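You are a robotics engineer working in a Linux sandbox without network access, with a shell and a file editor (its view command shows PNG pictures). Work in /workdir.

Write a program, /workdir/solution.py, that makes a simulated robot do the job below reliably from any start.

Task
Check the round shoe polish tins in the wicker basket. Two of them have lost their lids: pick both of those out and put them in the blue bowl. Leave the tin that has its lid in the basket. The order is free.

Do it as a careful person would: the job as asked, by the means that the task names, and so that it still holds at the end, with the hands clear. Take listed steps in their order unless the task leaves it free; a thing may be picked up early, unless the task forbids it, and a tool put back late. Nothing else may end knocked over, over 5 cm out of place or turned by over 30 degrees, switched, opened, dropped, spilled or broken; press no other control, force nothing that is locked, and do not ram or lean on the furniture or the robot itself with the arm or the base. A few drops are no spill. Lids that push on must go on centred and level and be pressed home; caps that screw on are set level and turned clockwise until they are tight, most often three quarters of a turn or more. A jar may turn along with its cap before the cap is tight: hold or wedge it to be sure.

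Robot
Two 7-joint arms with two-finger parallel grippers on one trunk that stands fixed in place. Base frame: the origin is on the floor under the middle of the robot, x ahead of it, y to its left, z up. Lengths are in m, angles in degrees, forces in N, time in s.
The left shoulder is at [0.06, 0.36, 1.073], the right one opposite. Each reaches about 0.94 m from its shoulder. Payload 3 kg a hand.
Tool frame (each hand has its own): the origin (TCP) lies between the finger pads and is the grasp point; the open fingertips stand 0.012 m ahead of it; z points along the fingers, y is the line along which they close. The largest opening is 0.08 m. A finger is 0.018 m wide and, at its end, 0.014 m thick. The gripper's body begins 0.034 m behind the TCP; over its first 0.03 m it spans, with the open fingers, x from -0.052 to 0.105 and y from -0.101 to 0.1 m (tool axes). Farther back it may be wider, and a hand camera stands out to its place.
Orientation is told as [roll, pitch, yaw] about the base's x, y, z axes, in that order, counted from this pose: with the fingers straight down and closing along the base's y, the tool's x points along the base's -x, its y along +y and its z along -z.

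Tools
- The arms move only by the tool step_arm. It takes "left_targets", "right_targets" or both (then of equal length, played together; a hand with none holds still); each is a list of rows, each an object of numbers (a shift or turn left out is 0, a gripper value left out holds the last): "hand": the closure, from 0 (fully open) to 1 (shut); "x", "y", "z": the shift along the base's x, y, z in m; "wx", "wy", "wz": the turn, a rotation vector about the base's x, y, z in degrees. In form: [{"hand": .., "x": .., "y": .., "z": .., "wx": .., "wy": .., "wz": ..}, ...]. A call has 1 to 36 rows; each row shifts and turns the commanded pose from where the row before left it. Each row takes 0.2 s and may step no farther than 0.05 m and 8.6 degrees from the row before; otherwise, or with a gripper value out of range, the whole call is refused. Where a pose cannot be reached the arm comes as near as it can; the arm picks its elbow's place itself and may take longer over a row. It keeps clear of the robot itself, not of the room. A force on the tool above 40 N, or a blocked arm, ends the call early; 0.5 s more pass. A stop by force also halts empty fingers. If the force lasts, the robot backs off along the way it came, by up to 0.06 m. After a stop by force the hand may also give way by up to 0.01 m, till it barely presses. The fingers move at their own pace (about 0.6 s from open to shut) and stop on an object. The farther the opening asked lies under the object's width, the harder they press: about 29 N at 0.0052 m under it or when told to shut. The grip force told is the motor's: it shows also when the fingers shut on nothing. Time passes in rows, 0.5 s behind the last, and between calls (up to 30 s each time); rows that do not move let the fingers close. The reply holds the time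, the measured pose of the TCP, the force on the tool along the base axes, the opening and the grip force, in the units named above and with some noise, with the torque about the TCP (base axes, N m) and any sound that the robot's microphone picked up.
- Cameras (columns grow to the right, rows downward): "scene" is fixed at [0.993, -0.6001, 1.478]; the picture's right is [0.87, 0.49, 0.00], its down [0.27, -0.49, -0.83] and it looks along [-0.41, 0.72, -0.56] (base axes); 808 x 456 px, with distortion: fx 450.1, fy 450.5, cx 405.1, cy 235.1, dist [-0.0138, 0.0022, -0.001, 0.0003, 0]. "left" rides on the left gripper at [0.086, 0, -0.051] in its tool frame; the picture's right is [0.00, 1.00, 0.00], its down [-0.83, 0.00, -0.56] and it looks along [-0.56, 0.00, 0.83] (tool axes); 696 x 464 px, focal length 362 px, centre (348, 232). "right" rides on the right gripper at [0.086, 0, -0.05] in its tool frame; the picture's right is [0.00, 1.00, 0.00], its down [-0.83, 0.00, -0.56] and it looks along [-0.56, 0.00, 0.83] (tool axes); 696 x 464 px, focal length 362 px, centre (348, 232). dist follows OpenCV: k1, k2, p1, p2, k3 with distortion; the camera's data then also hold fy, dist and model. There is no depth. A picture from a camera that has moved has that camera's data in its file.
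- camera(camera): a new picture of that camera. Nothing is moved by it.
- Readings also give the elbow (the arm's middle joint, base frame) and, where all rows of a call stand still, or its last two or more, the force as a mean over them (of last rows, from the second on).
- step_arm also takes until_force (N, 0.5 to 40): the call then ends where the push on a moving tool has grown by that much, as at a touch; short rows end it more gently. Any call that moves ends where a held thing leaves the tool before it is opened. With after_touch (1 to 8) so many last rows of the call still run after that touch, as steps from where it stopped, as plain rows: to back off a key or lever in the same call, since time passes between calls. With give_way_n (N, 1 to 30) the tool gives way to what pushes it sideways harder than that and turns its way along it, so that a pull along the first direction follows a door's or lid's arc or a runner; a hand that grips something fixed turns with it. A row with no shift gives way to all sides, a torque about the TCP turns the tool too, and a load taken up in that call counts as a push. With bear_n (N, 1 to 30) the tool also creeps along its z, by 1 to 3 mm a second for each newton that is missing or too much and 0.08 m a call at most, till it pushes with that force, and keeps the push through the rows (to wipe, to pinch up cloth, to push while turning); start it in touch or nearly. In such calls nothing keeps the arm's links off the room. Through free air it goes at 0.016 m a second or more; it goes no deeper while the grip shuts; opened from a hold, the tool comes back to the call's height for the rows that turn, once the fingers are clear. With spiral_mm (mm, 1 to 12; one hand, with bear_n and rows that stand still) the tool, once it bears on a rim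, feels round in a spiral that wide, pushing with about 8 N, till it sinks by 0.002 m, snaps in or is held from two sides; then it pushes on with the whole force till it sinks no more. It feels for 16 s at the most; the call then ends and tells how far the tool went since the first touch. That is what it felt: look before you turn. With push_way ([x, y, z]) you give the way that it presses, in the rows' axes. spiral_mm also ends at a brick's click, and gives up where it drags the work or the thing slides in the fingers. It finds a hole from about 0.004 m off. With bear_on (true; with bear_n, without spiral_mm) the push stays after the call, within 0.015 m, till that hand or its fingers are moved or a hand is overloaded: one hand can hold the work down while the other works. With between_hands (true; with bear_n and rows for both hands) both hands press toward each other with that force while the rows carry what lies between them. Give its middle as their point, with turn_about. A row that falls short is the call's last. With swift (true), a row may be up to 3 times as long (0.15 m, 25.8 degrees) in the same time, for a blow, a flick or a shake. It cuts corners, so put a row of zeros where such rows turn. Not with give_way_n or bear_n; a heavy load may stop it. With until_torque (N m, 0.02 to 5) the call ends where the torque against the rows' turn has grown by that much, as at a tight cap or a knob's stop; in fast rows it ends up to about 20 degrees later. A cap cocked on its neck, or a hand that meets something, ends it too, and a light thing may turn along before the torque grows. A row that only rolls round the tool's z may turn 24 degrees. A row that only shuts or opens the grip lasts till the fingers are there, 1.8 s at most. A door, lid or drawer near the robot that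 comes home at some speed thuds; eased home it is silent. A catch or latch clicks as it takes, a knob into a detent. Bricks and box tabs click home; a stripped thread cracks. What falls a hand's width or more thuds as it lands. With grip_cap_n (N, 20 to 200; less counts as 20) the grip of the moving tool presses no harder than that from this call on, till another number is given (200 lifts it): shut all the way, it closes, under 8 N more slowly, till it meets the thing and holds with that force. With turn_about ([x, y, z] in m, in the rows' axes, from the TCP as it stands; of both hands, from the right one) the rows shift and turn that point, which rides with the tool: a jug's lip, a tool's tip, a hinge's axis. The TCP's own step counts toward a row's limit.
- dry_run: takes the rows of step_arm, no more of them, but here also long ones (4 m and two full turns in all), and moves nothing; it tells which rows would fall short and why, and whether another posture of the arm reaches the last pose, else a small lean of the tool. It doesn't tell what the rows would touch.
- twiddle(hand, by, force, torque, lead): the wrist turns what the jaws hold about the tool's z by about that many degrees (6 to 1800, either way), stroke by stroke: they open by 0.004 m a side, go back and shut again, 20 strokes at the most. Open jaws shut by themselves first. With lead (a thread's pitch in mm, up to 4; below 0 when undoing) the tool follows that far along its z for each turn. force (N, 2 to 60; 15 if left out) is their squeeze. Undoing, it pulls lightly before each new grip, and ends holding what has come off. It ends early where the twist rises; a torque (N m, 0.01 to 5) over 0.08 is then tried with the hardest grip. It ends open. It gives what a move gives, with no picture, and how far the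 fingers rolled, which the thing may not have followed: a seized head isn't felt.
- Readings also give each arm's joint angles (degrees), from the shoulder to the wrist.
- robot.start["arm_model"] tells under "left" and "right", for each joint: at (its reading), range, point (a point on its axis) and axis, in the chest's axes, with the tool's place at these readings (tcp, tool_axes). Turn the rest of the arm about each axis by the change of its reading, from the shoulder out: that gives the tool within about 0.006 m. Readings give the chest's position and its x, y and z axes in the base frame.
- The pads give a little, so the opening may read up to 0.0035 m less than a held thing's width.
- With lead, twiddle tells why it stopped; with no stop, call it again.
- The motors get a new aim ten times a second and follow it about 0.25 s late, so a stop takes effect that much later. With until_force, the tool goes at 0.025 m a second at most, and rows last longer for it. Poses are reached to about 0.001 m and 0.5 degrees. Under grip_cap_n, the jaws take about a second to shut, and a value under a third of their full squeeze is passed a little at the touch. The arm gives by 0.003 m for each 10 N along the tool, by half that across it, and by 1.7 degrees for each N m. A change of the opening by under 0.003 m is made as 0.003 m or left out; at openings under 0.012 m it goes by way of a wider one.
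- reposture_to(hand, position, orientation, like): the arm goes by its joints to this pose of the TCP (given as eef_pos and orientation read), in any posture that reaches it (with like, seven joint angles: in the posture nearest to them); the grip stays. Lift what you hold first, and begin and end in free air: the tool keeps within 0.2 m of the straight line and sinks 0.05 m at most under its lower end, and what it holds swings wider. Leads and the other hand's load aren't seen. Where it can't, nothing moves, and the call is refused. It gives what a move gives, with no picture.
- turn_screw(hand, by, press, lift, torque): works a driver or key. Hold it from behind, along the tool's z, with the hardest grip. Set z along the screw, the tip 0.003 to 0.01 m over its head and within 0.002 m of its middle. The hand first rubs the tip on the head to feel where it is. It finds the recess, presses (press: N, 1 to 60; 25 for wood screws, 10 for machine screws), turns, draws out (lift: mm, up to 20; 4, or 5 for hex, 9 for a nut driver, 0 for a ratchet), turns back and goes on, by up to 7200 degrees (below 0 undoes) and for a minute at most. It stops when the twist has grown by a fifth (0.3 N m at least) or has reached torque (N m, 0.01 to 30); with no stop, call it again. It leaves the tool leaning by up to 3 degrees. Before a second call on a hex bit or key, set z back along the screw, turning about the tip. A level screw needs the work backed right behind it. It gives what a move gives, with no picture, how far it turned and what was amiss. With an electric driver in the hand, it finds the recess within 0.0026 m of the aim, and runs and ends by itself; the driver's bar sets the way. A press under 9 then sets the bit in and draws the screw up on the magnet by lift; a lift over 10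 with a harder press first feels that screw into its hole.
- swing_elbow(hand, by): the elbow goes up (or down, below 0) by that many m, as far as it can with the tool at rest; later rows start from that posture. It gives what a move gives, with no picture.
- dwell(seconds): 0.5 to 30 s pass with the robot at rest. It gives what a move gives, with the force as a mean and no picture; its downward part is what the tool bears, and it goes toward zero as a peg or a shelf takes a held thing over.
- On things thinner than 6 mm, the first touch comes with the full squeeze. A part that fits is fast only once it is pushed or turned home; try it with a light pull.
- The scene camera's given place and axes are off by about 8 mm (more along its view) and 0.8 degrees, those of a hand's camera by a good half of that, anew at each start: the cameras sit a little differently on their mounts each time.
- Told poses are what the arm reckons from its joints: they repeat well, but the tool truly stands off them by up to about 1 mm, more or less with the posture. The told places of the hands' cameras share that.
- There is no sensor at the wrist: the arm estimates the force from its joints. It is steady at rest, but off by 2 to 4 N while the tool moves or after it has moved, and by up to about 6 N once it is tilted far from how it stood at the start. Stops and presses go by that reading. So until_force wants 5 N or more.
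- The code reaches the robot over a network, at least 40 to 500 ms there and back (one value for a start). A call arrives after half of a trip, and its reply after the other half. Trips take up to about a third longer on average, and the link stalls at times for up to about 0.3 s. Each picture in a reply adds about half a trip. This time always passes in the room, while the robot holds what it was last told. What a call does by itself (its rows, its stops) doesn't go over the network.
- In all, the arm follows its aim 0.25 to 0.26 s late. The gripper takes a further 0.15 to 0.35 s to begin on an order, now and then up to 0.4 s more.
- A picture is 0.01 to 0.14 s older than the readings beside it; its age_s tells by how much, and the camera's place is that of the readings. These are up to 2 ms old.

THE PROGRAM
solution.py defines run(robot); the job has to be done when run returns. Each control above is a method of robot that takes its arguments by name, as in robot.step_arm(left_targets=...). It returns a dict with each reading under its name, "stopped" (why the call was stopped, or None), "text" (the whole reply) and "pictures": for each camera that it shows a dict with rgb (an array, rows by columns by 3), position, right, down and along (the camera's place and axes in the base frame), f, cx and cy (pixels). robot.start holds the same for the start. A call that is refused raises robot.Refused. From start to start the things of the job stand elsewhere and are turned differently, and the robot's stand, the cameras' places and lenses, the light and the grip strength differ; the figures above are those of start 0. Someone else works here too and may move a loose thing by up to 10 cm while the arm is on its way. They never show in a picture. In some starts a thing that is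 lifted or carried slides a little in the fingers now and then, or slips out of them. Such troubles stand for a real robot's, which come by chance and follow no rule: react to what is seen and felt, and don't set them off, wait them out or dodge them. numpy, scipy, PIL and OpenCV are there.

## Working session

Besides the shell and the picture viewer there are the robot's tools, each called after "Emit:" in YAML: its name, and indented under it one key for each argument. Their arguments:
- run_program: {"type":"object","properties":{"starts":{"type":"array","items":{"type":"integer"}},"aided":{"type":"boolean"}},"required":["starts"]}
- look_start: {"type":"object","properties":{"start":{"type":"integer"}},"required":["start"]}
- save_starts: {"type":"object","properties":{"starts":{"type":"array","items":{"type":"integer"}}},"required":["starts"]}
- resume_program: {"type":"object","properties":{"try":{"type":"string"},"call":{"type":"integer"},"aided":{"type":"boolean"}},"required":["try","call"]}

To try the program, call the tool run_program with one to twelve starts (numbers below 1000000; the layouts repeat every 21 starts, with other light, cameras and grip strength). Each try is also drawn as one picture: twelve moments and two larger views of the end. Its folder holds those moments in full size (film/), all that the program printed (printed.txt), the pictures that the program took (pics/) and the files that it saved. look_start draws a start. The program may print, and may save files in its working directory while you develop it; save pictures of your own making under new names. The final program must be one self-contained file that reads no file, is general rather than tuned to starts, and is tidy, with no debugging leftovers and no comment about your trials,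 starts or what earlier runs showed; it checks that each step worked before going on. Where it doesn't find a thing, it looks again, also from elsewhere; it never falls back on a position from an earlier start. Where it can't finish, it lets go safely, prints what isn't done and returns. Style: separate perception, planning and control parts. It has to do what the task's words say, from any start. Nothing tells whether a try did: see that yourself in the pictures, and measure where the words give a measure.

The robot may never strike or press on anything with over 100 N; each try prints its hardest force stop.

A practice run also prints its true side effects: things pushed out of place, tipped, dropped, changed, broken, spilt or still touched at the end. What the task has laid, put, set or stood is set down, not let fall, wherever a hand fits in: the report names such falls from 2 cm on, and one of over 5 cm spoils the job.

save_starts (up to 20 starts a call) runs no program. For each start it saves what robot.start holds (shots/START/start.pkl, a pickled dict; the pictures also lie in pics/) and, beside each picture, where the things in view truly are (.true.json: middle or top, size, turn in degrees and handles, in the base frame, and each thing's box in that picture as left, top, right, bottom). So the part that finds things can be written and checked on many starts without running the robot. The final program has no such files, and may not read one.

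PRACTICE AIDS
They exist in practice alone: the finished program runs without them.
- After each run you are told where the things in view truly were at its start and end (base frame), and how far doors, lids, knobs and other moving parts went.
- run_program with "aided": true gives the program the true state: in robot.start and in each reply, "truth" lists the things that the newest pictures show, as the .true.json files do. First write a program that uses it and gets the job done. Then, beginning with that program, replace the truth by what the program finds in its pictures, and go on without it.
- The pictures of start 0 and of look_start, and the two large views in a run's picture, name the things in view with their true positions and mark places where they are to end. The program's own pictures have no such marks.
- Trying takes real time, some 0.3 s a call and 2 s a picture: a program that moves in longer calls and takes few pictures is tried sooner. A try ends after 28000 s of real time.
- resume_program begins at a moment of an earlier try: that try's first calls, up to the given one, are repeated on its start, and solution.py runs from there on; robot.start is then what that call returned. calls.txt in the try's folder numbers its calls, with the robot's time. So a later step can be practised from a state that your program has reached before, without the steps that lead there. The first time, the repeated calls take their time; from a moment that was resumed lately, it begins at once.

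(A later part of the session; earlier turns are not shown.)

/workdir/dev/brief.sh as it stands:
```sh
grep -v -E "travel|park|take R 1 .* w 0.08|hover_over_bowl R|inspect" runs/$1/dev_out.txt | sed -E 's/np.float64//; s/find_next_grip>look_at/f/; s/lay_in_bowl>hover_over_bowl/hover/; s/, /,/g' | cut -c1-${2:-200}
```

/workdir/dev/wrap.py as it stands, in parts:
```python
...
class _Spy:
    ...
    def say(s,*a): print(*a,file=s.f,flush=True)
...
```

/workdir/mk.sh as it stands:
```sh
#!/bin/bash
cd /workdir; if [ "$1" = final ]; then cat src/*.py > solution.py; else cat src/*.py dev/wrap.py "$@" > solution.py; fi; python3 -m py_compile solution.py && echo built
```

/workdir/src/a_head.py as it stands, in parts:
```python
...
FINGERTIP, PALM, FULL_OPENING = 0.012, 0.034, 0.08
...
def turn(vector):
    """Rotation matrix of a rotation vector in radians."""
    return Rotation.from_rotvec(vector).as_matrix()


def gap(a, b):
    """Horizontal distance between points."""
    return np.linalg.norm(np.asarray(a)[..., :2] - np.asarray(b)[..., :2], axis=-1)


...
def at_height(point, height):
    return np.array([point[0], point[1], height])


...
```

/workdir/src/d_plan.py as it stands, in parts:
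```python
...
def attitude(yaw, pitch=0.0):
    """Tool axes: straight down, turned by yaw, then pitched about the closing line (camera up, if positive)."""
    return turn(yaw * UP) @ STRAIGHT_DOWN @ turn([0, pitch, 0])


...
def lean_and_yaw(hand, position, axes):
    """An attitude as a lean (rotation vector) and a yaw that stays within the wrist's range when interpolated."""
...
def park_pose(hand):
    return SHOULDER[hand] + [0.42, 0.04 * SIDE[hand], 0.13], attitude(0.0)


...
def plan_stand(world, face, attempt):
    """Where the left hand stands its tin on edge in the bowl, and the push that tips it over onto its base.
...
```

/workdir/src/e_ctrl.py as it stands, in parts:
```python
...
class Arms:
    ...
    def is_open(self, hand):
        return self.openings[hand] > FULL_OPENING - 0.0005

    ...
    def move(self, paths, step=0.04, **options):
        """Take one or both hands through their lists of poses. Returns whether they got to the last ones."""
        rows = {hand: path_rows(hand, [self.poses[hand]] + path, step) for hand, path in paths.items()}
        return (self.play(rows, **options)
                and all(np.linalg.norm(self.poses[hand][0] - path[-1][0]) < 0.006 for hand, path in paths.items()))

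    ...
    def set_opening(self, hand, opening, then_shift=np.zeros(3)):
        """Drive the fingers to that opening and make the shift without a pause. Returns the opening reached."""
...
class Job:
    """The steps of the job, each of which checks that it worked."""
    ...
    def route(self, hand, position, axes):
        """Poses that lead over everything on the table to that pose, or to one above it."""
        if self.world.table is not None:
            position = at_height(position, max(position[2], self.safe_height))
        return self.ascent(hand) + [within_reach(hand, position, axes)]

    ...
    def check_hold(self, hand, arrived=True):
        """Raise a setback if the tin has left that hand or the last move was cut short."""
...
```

```bash
cd /workdir && bash dev/brief.sh 022_start30 200
```

```text
2 survey>look_at LOOK left #0 [0.785,-0.077,0.875]/0 [0.685,0.358,0.915]/0 [0.676,0.355,0.874]/0
5 survey>look_at LOOK right #1 [0.785,-0.077,0.875]/0 [0.685,0.358,0.915]/0 [0.676,0.355,0.874]/0
7 f LOOK right #2 [0.785,-0.077,0.875]/0 [0.685,0.358,0.915]/0 [0.676,0.355,0.874]/0
   PLAN [('polish',[0.789,-0.08,0.873],0,False)] bowl [0.6844 0.3598 0.9696] [] -> ('right','slide',38,0,0.018,(7.8),array([-4.20000001e-02,-5.59999999e-02, 4.28626380e-27]))
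9 come_above>confirm LOOK right #3 [0.785,-0.077,0.875]/0 [0.685,0.358,0.915]/0 [0.676,0.355,0.874]/0
10 t165 slide R 1 [0.7739,-0.09,1.004] [0,0,37] w 0.05 F [-1,1,-1] 
11 t170 slide R 24 [0.7747,-0.0901,0.8973] [0,0,37] w 0.05 F [0,1,-1] stopped in row 24 (right hand): the force on the tool changed by as mu
12 t175 slide R 18 [0.7344,-0.1446,0.8969] [0,0,38] w 0.05 F [1,3,8] 
13 t176 slide R 2 [0.7325,-0.1457,0.9416] [0,0,37] w 0.05 F [0,1,0] 
14 t177 slide R 1 [0.7324,-0.1456,0.9418] [0,0,37] w 0.08 F [0,1,-1] 
16 f LOOK right #4 [0.746,-0.131,0.875]/0 [0.685,0.358,0.915]/0 [0.676,0.355,0.874]/0
   PLAN [('polish',[0.749,-0.133,0.876],0,False)] bowl [0.6844 0.3598 0.9696] [] -> ('right','offer',15,0,0,(0.0),None)
18 come_above>confirm LOOK right #5 [0.746,-0.131,0.875]/0 [0.685,0.358,0.915]/0 [0.676,0.355,0.874]/0
19 t186 take R 10 [0.7466,-0.1325,0.9087] [0,0,15] w 0.08 F [0,0,2] 
20 take>confirm LOOK right #6 [0.746,-0.131,0.875]/0 [0.685,0.358,0.915]/0 [0.676,0.355,0.874]/0
21 t188 take R 7 [0.7465,-0.1323,0.8795] [0,0,15] w 0.08 F [1,0,0] 
22 t190 take R 1 [0.7465,-0.1324,0.8794] [0,0,15] w 0.071 F [1,0,0] 
23 t192 offer R 20 [0.7464,-0.1315,0.9999] [0,0,15] w 0.0 F [0,1,0] stopped in row 4 (right hand): the held thing left the tool; the comma
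24 t192 offer>check_hold R 1 [0.7464,-0.1316,0.9994] [0,0,15] w 0.0 F [1,0,-1] 
25 t194 recover>free_hands R 1 [0.7465,-0.1316,0.9994] [0,0,15] w 0.0795 F [1,0,-1] 
27 f LOOK right #7 [0.741,-0.134,0.875]/0 [0.685,0.358,0.915]/0 [0.676,0.355,0.874]/0
   PLAN [('polish',[0.743,-0.136,0.875],0,False)] bowl [0.6844 0.3598 0.9696] [] -> ('right','offer',15,0,0,(0.0),None)
28 t197 come_above R 1 [0.7204,-0.1319,1.0577] [0,0,0] w 0.0795 F [0,1,0] 
30 come_above>confirm LOOK right #8 [0.741,-0.134,0.875]/0 [0.685,0.358,0.915]/0 [0.676,0.355,0.874]/0
31 t203 take R 10 [0.7431,-0.1354,0.9091] [0,0,15] w 0.0795 F [1,1,1] 
32 take>confirm LOOK right #9 [0.741,-0.134,0.875]/0 [0.685,0.358,0.915]/0 [0.676,0.355,0.874]/0
33 t206 take R 7 [0.7416,-0.1355,0.8797] [0,0,15] w 0.0795 F [0,1,0] 
34 t207 take R 1 [0.7415,-0.1354,0.8793] [0,0,15] w 0.07 F [0,1,0] 
35 t212 offer R 20 [0.7445,-0.1578,1.0283] [0,-45,90] w 0.07 F [2,1,-2] 
36 t215 hand_over L 1 [0.4801,0.3982,1.2035] [0,0,0] w 0.0385 F [-1,2,0] 
37 t218 hand_over>come_for_tin L 15 [0.7448,-0.1084,1.0731] [-45,0,0] w 0.0385 F [1,-1,1] 
38 hand_over LOOK right #10 [0.745,-0.152,1.024]/45 [0.685,0.358,0.915]/0 [0.676,0.355,0.874]/0
39 t221 hand_over>come_for_tin L 8 [0.7447,-0.1354,1.0425] [-44,0,0] w 0.0385 F [0,-2,-1] 
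40 t222 hand_over L 1 [0.7447,-0.1348,1.0418] [-44,0,0] w 0.02 F [0,0,0] 
41 t223 hand_over>release R 1 [0.7445,-0.157,1.0289] [0,-45,90] w 0.08 F [-1,0,-1] 
42 t225 hand_over R 2 [0.7446,-0.2137,1.0849] [0,-45,90] w 0.08 F [0,0,-2] 
43 t230 hover L 17 [0.6846,0.3255,1.0537] [0,0,0] w 0.02 F [-1,1,1] 
44 hover LOOK left #11 [0.685,0.325,1.029]/90 [0.685,0.358,0.915]/0 [0.676,0.355,0.874]/0
45 t232 lay_in_bowl L 6 [0.6843,0.3246,0.9537] [0,0,0] w 0.02 F [0,-1,-1] 
46 t234 lay_in_bowl L 4 [0.6837,0.3255,0.9437] [0,0,0] w 0.02 F [0,1,1] stopped in row 4 (left hand): the force on the tool changed by as much
47 t236 lay_in_bowl L 6 [0.6835,0.3694,0.9462] [0,0,0] w 0.031 F [-2,0,-1] 
48 t237 lay_in_bowl L 2 [0.6835,0.3692,1.0047] [0,0,0] w 0.031 F [0,1,-1] 
49 t238 lay_in_bowl L 1 [0.6836,0.3693,1.0051] [0,0,0] w 0.08 F [0,0,-2] 
54 f LOOK right #13 [0.677,0.355,0.894]/0 [0.685,0.358,0.915]/0 [0.676,0.355,0.874]/0
   PLAN [] bowl [0.6841 0.3593 0.9696] [([-0.007,-0.003,-0.078],0)] -> None
57 f LOOK left #14 [0.677,0.355,0.894]/0 [0.685,0.358,0.915]/0 [0.676,0.355,0.874]/0
   PLAN [] bowl [0.6841 0.3593 0.9696] [([-0.007,-0.003,-0.078],0)] -> None
```

```bash
cd /workdir && sed -i 's/FULL_OPENING - 0.0005/FULL_OPENING - 0.001/' src/e_ctrl.py && cat > dev/drop.py <<'E'

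def _before(spy):
    import random
    rng=random.Random(); todo=[rng.choice('RLMM'),None,rng.choice('RLMM')]
    ho=Job.hand_over
    def drop(job,h):
        job.arms.set_opening(h,FULL_OPENING if h=='right' else 0.05); job.arms.set_opening(h,0.0); job.check_hold(h)
    def hand_over(job):
        k=todo.pop(0) if todo else None; spy.say('   DROP',k)
        if k=='R': drop(job,'right')
        ho(job)
        if k=='L': drop(job,'left')
        if k=='M':
            p,a=job.arms.poses['left']; q,b,_=plan_stand(job.world,'polish',0); q=at_height(q,1.055)
            f=rng.uniform(0.3,max(0.35,1-0.11/gap(p,q)))
            ly=(1-f)*lean_and_yaw('left',p,a)+f*lean_and_yaw('left',q,b)
            job.arms.move({'left':[(p+f*(q-p),turn(ly[:3])@attitude(ly[3]))],'right':job.route('right',*park_pose('right'))}); drop(job,'left')
    Job.hand_over=hand_over
E
./mk.sh dev/drop.py
```

```text
built
```

Emit:
run_program:
  starts: [2,3,5,7,12,18]
  aided: true

```text
start 2: the program ran to its end; ended at 778 s after 359 calls; force stops 0; side effects: brown shoe polish tin was dropped, not set down; brown shoe polish tin was let fall 14 cm into its place; picture: runs/023_start2/film.png
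truly, at the start (base frame, m): brown shoe polish tin middle [0.688, -0.045, 0.875], turned -90.0 degrees; drip bowl middle [0.703, 0.18, 0.915], turned -90.0 degrees; brown shoe polish tin middle [0.721, -0.12, 0.875], turned -90.0 degrees; black shoe polish tin lid middle [0.665, -0.178, 0.883], turned -90.0 degrees; black shoe polish tin middle [0.665, -0.178, 0.875], turned -90.0 degrees; welcome basket middle [0.703, -0.1, 0.882], turned -90.0 degrees
truly, at the end (base frame, m): brown shoe polish tin middle [0.723, -0.171, 0.887], turned 29.0 degrees; drip bowl middle [0.703, 0.18, 0.915], turned -90.0 degrees; brown shoe polish tin middle [0.703, 0.165, 0.874], turned -11.0 degrees; black shoe polish tin lid middle [0.664, -0.179, 0.883], turned -90.0 degrees; black shoe polish tin middle [0.664, -0.179, 0.875], turned -90.0 degrees
truly, parts that move: battery tester spring contact slides from 0 (shut) to 2 (open) mm: -0 at the start, -0 to -0 on the way, -0 at the end; ultrasonic cleaner start button slides from 0 (shut) to 2 (open) mm: -0 at the start, -0 to -0 on the way, -0 at the end
Trying again: the tin is not where it was.
Trying again: the tin slipped out of the right hand.
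Trying again: the tin slipped out of the left hand.
Trying again: the tin is not where it was.
Trying again: the tin is not where it was.
Not done: 1 lidless tin(s) not in the bowl.

start 3: the program ran to its end; ended at 289 s after 122 calls; force stops 0; side effects: none; picture: runs/023_start3/film.png
truly, at the start (base frame, m): brown shoe polish tin middle [0.697, -0.045, 0.875], turned -90.0 degrees; drip bowl middle [0.719, 0.239, 0.915], turned -91.0 degrees; brown shoe polish tin middle [0.73, -0.12, 0.875], turned -90.0 degrees; black shoe polish tin lid middle [0.674, -0.178, 0.883], turned -90.0 degrees; black shoe polish tin middle [0.674, -0.178, 0.875], turned -90.0 degrees; welcome basket middle [0.712, -0.1, 0.882], turned -90.0 degrees
truly, at the end (base frame, m): brown shoe polish tin middle [0.734, 0.221, 0.894], turned 15.0 degrees; drip bowl middle [0.719, 0.238, 0.915], turned -91.0 degrees; brown shoe polish tin middle [0.734, 0.234, 0.874], turned -62.0 degrees; black shoe polish tin lid middle [0.673, -0.179, 0.883], turned -90.0 degrees; black shoe polish tin middle [0.673, -0.179, 0.875], turned -90.0 degrees
truly, parts that move: battery tester spring contact slides from 0 (shut) to 2 (open) mm: -0 at the start, -0 to -0 on the way, -0 at the end; ultrasonic cleaner start button slides from 0 (shut) to 2 (open) mm: -0 at the start, -0 to -0 on the way, -0 at the end
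Trying again: the tin slipped out of the left hand.
Trying again: the tin slipped out of the left hand.
Done: both lidless tins are in the bowl.

start 5: the program ran to its end; ended at 264 s after 142 calls; force stops 0; side effects: none; picture: runs/023_start5/film.png
truly, at the start (base frame, m): brown shoe polish tin middle [0.769, -0.095, 0.875], turned -90.0 degrees; drip bowl middle [0.766, 0.262, 0.915], turned 165.0 degrees; brown shoe polish tin middle [0.802, -0.17, 0.875], turned -90.0 degrees; black shoe polish tin lid middle [0.746, -0.228, 0.883], turned -90.0 degrees; black shoe polish tin middle [0.746, -0.228, 0.875], turned -90.0 degrees; welcome basket middle [0.784, -0.15, 0.882], turned -90.0 degrees
truly, at the end (base frame, m): brown shoe polish tin middle [0.772, 0.243, 0.894], turned 56.0 degrees; drip bowl middle [0.766, 0.262, 0.915], turned 165.0 degrees; brown shoe polish tin middle [0.771, 0.254, 0.874], turned -11.0 degrees; medicine cabinet door middle [0.501, -0.753, 1.385], turned to 0.0 degrees (shut 0.0, open 95.0); black shoe polish tin lid middle [0.745, -0.228, 0.883], turned -89.0 degrees
truly, parts that move: medicine cabinet door turns from 0 (shut) to 95 (open) degrees: 0 at the start, 0 to 0 on the way, 0 at the end; battery tester spring contact slides from 0 (shut) to 2 (open) mm: -0 at the start, -0 to -0 on the way, -0 at the end; ultrasonic cleaner timer turns from 0 (shut) to 120 (open) degrees: 0 at the start, 0 to 0 on the way, 0 at the end; battery charger switch turns from -7 (shut) to 7 (open) degrees: -7 at the start, -7 to -7 on the way, -7 at the end
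Trying again: the tin slipped out of the right hand.
Trying again: the tin slipped out of the right hand.
Trying again: the tin slipped out of the right hand.
Trying again: the tin slipped out of the right hand.
Trying again: the tin slipped out of the left hand.
Done: both lidless tins are in the bowl.

start 7: the program ran to its end; ended at 295 s after 151 calls; force stops 0; side effects: brown shoe polish tin was dropped, not set down; brown shoe polish tin was let fall 13 cm into its place; picture: runs/023_start7/film.png
truly, at the start (base frame, m): brown shoe polish tin middle [0.645, -0.145, 0.875], turned -90.0 degrees; drip bowl middle [0.665, 0.192, 0.915], turned 79.0 degrees; brown shoe polish tin middle [0.678, -0.22, 0.875], turned -90.0 degrees; make-up brush middle [0.827, 0.07, 0.872], turned -2.0 degrees; tap aerator middle [0.835, 0.25, 0.872], turned -90.0 degrees; cleaning tray middle [0.875, 0.15, 0.867], turned -90.0 degrees; toothbrush middle [0.87, 0.07, 0.873], turned -90.0 degrees; gold ring middle [0.835, 0.3, 0.868], turned -90.0 degrees; black shoe polish tin lid middle [0.622, -0.278, 0.883], turned -90.0 degrees; shower rose middle [0.9, 0.195, 0.872], turned -90.0 degrees; black shoe polish tin middle [0.622, -0.278, 0.875], turned -90.0 degrees; comb middle [0.92, 0.065, 0.867], turned -90.0 degrees; bangle middle [0.905, 0.28, 0.868], turned -90.0 degrees; welcome basket middle [0.66, -0.2, 0.882], turned -90.0 degrees
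truly, at the end (base frame, m): brown shoe polish tin middle [0.653, 0.203, 0.874], turned -51.0 degrees; drip bowl middle [0.665, 0.192, 0.915], turned 79.0 degrees; brown shoe polish tin middle [0.702, -0.278, 0.894], turned 138.0 degrees; black shoe polish tin lid middle [0.622, -0.278, 0.883], turned -90.0 degrees; black shoe polish tin middle [0.622, -0.278, 0.875], turned -90.0 degrees; welcome basket middle [0.66, -0.2, 0.882], turned -90.0 degrees
truly, parts that move: UV steriliser start button slides from 0 (shut) to 2 (open) mm: -0 at the start, -0 to -0 on the way, -0 at the end
Trying again: the tin is not where it was.
Trying again: the tin slipped out of the right hand.
Trying again: the tin slipped out of the right hand.
Trying again: the tin slipped out of the left hand.
Not done: 1 lidless tin(s) not in the bowl.

start 12: the program ran to its end; ended at 1718 s after 820 calls; force stops 0; side effects: brown shoe polish tin was dropped, not set down; brown shoe polish tin was let fall 12 cm into its place; picture: runs/023_start12/film.png
truly, at the start (base frame, m): brown shoe polish tin middle [0.747, -0.095, 0.875], turned -90.0 degrees; drip bowl middle [0.733, 0.118, 0.915], turned -91.0 degrees; brown shoe polish tin middle [0.78, -0.17, 0.875], turned -90.0 degrees; black shoe polish tin lid middle [0.724, -0.228, 0.883], turned -90.0 degrees; black shoe polish tin middle [0.724, -0.228, 0.875], turned -90.0 degrees; welcome basket middle [0.762, -0.15, 0.882], turned -90.0 degrees
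truly, at the end (base frame, m): brown shoe polish tin middle [0.726, 0.137, 0.874], turned -23.0 degrees; drip bowl middle [0.733, 0.118, 0.915], turned -91.0 degrees; brown shoe polish tin middle [0.774, -0.215, 0.89], turned 39.0 degrees; black shoe polish tin lid middle [0.723, -0.229, 0.883], turned -90.0 degrees; black shoe polish tin middle [0.723, -0.229, 0.875], turned -90.0 degrees
truly, parts that move: UV steriliser start button slides from 0 (shut) to 2 (open) mm: -0 at the start, -0 to -0 on the way, -0 at the end; battery tester spring contact slides from 0 (shut) to 2 (open) mm: -0 at the start, -0 to -0 on the way, -0 at the end; battery charger switch turns from -7 (shut) to 7 (open) degrees: -7 at the start, -7 to -7 on the way, -7 at the end; battery tester test button slides from 0 (shut) to 2 (open) mm: -0 at the start, -0 to -0 on the way, -0 at the end; battery charger spring contact slides from 0 (shut) to 2 (open) mm: -0 at the start, -0 to -0 on the way, -0 at the end; ultrasonic cleaner start button slides from 0 (shut) to 2 (open) mm: -0 at the start, -0 to -0 on the way, -0 at the end
Trying again: the tin slipped out of the left hand.
Trying again: the tin slipped out of the left hand.
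Trying again: the fingers met something on their way down.
Trying again: there is no room for the fingers.
Trying again: there is no room for the fingers.
Trying again: there is no room for the fingers.
Trying again: there is no room for the fingers.
Trying again: the fingers met something on their way down.
Trying again: the fingers met something on their way down.
Trying again: there is no room for the fingers.
Trying again: there is no room for the fingers.
Trying again: there is no room for the fingers.
Trying again: the fingers met something on their way down.
Trying again: the fingers met something on their way down.
Trying again: there is no room for the fingers.
Trying again: there is no room for the fingers.
Trying again: the fingers met something on their way down.
Trying again: the fingers met something on their way down.
Trying again: the fingers met something on their way down.
Trying again: there is no room for the fingers.
Trying again: there is no room for the fingers.
Trying again: the fingers met something on their way down.
Trying again: the fingers met something on their way down.
Trying again: there is no room for the fingers.
Trying again: the fingers met something on their way down.
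Trying again: the fingers met something on their way down.
Trying again: the fingers met something on their way down.
Trying again: there is no room for the fingers.
Trying again: there is no room for the fingers.
Trying again: the fingers met something on their way down.
Trying again: there is no room for the fingers.
Trying again: there is no room for the fingers.
Trying again: the fingers met something on their way down.
Trying again: the fingers met something on their way down.
Trying again: there is no room for the fingers.
Trying again: there is no room for the fingers.
Trying again: there is no room for the fingers.
Trying again: the fingers met something on their way down.
Not done: 1 lidless tin(s) not in the bowl.

start 18: the program ran to its end; ended at 263 s after 121 calls; force stops 0; side effects: none; picture: runs/023_start18/film.png
truly, at the start (base frame, m): brown shoe polish tin middle [0.815, -0.173, 0.875], turned -90.0 degrees; drip bowl middle [0.799, 0.132, 0.915], turned -52.0 degrees; brown shoe polish tin middle [0.848, -0.248, 0.875], turned -90.0 degrees
truly, at the end (base frame, m): brown shoe polish tin middle [0.797, 0.156, 0.894], turned 96.0 degrees; drip bowl middle [0.799, 0.133, 0.915], turned -51.0 degrees; brown shoe polish tin middle [0.802, 0.13, 0.874], turned -11.0 degrees; medicine cabinet middle code dial middle [0.497, -0.791, 1.24], turned to 0.0 degrees (shut 0.0, open 240.0); medicine cabinet right code dial middle [0.419, -0.791, 1.24], turned to 0.0 degrees (shut 0.0, open 60.0); medicine cabinet left code dial middle [0.575, -0.791, 1.24], turned to 0.0 degrees (shut 0.0, open 120.0); medicine cabinet door middle [0.501, -0.803, 1.385], turned to 0.0 degrees (shut 0.0, open 95.0)
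truly, parts that move: medicine cabinet middle code dial turns from 0 (shut) to 240 (open) degrees: 0 at the start, 0 to 0 on the way, 0 at the end; medicine cabinet right code dial turns from 0 (shut) to 60 (open) degrees: 0 at the start, 0 to 0 on the way, 0 at the end; medicine cabinet left code dial turns from 0 (shut) to 120 (open) degrees: 0 at the start, 0 to 0 on the way, 0 at the end; medicine cabinet door turns from 0 (shut) to 95 (open) degrees: 0 at the start, 0 to 0 on the way, 0 at the end; battery tester spring contact slides from 0 (shut) to 2 (open) mm: -0 at the start, -0 to -0 on the way, -0 at the end; UV steriliser start button slides from 0 (shut) to 2 (open) mm: -0 at the start, -0 to -0 on the way, -0 at the end; battery charger switch turns from -7 (shut) to 7 (open) degrees: -7 at the start, -7 to -7 on the way, -7 at the end; ultrasonic cleaner start button slides from 0 (shut) to 2 (open) mm: -0 at the start, -0 to -0 on the way, -0 at the end
Trying again: the tin slipped out of the left hand.
Trying again: the tin slipped out of the left hand.
Done: both lidless tins are in the bowl.
```

```bash
cd /workdir; for s in 2 3 5 7 12 18; do echo "== $s"; grep -A7 -E "DROP [RLM]" runs/023_start$s/dev_out.txt | grep -E "DROP" | tr '\n' ' '; echo; grep -E "DROP [RLM]|PLAN" runs/023_start$s/dev_out.txt | sed -E 's/np.float64//g; s/bowl \[[^]]*\] (\[\]|\[\(.*\)\]) ->/->/; s/, /,/g' | cut -c1-170 | uniq | head -16; done
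```

```text
== 2
   DROP R    DROP L 
   PLAN [('polish',[0.722,-0.121,0.875],0,False),('polish',[0.689,-0.045,0.874],0,False)] -> ('right','offer',-45,0,0,(0.4),None)
   PLAN [('polish',[0.722,-0.121,0.875],0,False),('polish',[0.73,-0.028,0.874],0,False)] -> ('right','offer',30,0,0,(0.1),None)
   DROP R
   PLAN [('polish',[0.709,-0.002,0.907],23,False),('polish',[0.729,-0.028,0.874],0,False)] -> ('right','offer',90,-20,0.006,(3.3),None)
   PLAN [('polish',[0.73,-0.027,0.874],0,False)] -> ('left','slide',-53,0,0,(5.1),array([-2.1000000e-02,-2.8000000e-02, 2.1431319e-27]))
   PLAN [('polish',[0.71,-0.054,0.875],0,False)] -> ('right','offer',38,0,0,(0.1),None)
   DROP L
   PLAN [] -> None
   PLAN [('base',[0.725,-0.171,0.886],0,False)] -> ('right','slide',53,0,0,(5.2),array([-9.89949484e-03, 6.92964646e-02, 4.94974747e-11]))
   PLAN [] -> None
   PLAN [('base',[0.721,-0.175,0.884],25,True)] -> None
   PLAN [('base',[0.725,-0.171,0.889],0,False)] -> ('right','slide',-60,0,0,(5.4),array([-9.89949484e-03, 6.92964646e-02, 4.94974747e-11]))
   PLAN [] -> None
== 3
   DROP M    DROP L 
   PLAN [('polish',[0.728,-0.121,0.873],0,False),('polish',[0.695,-0.045,0.873],0,False)] -> ('right','offer',-45,0,0,(0.4),None)
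   DROP M
   PLAN [('polish',[0.728,-0.123,0.873],0,False),('base',[0.724,-0.031,0.875],0,False)] -> ('right','offer',30,0,0,(0.1),None)
   PLAN [('base',[0.723,-0.031,0.876],0,False)] -> ('left','slide',-60,0,0,(5.2),array([-1.30375091e-02,-3.24811231e-02,-9.05866658e-12]))
   PLAN [('base',[0.712,-0.062,0.874],0,False)] -> ('right','offer',22,0,0,(0.0),None)
   DROP L
   PLAN [('polish',[0.722,-0.15,0.887],23,False)] -> ('right','offer',36,0,0,(0.1),None)
   PLAN [] -> None
== 5
   DROP R    DROP L 
   PLAN [('polish',[0.803,-0.17,0.875],0,False),('polish',[0.769,-0.095,0.876],0,False)] -> ('right','offer',-45,0,0,(0.3),None)
   PLAN [('polish',[0.803,-0.171,0.875],0,False),('polish',[0.77,-0.095,0.875],0,False)] -> ('right','offer',-45,0,0,(0.3),None)
   PLAN [('polish',[0.804,-0.171,0.875],0,False),('polish',[0.771,-0.095,0.875],0,False)] -> ('right','offer',-45,0,0,(0.3),None)
   DROP R
   PLAN [('polish',[0.803,-0.17,0.875],0,False),('base',[0.761,-0.084,0.879],0,False)] -> ('right','offer',0,0,0,(0.1),None)
   PLAN [('base',[0.761,-0.083,0.879],0,False)] -> ('right','slide',45,0,0,(5.1),array([ 2.16107232e-02,-2.75313756e-02,-3.38074039e-11]))
   PLAN [('base',[0.785,-0.111,0.876],0,False)] -> ('right','offer',22,0,0,(0.0),None)
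   PLAN [('base',[0.781,-0.134,0.876],0,False)] -> ('right','offer',15,0,0,(0.0),None)
   DROP L
   PLAN [('polish',[0.789,-0.166,0.875],0,False)] -> ('right','offer',15,0,0,(0.0),None)
   PLAN [] -> None
== 7
   DROP L 
   PLAN [('polish',[0.646,-0.143,0.876],0,False),('polish',[0.679,-0.219,0.875],0,False)] -> ('right','offer',-45,0,0,(0.3),None)
   PLAN [('polish',[0.68,-0.219,0.875],0,False),('polish',[0.67,-0.125,0.875],0,False)] -> ('right','offer',37,0,0,(0.1),None)
   PLAN [('polish',[0.681,-0.217,0.875],0,False),('polish',[0.67,-0.125,0.875],0,False)] -> ('right','offer',38,0,0,(0.1),None)
   PLAN [('polish',[0.683,-0.217,0.875],0,False),('polish',[0.67,-0.125,0.875],0,False)] -> ('right','offer',38,0,0,(0.1),None)
   DROP L
   PLAN [('polish',[0.702,-0.278,0.894],35,False),('polish',[0.668,-0.124,0.874],0,False)] -> ('right','offer',67,-5,0.006,(1.7),None)
   PLAN [('polish',[0.702,-0.278,0.893],35,False)] -> None
   PLAN [('polish',[0.705,-0.276,0.893],35,False)] -> None
   PLAN [('polish',[0.703,-0.277,0.893],35,False)] -> None
   PLAN [('polish',[0.701,-0.277,0.894],35,False)] -> None
   PLAN [('polish',[0.706,-0.277,0.894],35,False)] -> None
   PLAN [('polish',[0.707,-0.288,0.887],35,False)] -> None
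   PLAN [('polish',[0.703,-0.279,0.893],34,False)] -> None
   PLAN [('polish',[0.701,-0.276,0.893],35,False)] -> None
== 12
   DROP M    DROP L 
   PLAN [('polish',[0.78,-0.17,0.873],0,False),('polish',[0.747,-0.094,0.873],0,False)] -> ('right','offer',-8,0,-0.006,(1.0),None)
   DROP M
   PLAN [('base',[0.725,-0.152,0.884],20,False),('polish',[0.747,-0.097,0.872],0,False)] -> ('right','offer',45,0,0,(0.1),None)
   PLAN [('base',[0.727,-0.154,0.878],0,False)] -> ('right','slide',37,0,0,(5.1),array([ 3.00000001e-02, 4.00000000e-02,-9.18485100e-27]))
   PLAN [('base',[0.758,-0.115,0.877],0,False)] -> ('right','offer',22,0,0,(0.0),None)
   DROP L
   PLAN [('polish',[0.773,-0.214,0.89],26,False)] -> None
   PLAN [('polish',[0.773,-0.216,0.89],26,False)] -> None
   PLAN [('polish',[0.773,-0.218,0.89],26,False)] -> None
   PLAN [('polish',[0.773,-0.218,0.891],26,False)] -> None
   PLAN [('polish',[0.774,-0.213,0.89],26,False)] -> ('right','offer',14,10,-0.006,(2.0),None)
   PLAN [('polish',[0.773,-0.214,0.89],26,False)] -> None
   PLAN [('polish',[0.774,-0.216,0.89],26,False)] -> None
   PLAN [('polish',[0.773,-0.218,0.891],26,False)] -> None
   PLAN [('polish',[0.773,-0.218,0.892],26,False)] -> None
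   PLAN [('polish',[0.774,-0.213,0.888],26,False)] -> ('right','offer',14,0,-0.006,(0.9),None)
== 18
   DROP M    DROP L 
   PLAN [('polish',[0.848,-0.249,0.875],0,False),('polish',[0.816,-0.173,0.874],0,False)] -> ('right','offer',-45,0,0,(0.3),None)
   DROP M
   PLAN [('polish',[0.782,0.021,0.868],0,False),('polish',[0.849,-0.25,0.874],0,False)] -> ('right','offer',7,0,0,(0.0),None)
   PLAN [] -> None
   PLAN [('polish',[0.782,0.022,0.871],0,False)] -> ('left','slide',-120,30,0,(8.8),array([-6.43730670e-02,-2.74974225e-02, 3.50000000e-11]))
   PLAN [('polish',[0.719,-0.005,0.873],0,False)] -> ('right','offer',38,0,0,(0.0),None)
   DROP L
   PLAN [('base',[0.854,-0.228,0.881],0,False)] -> ('right','offer',7,-5,0,(0.5),None)
   PLAN [] -> None
```

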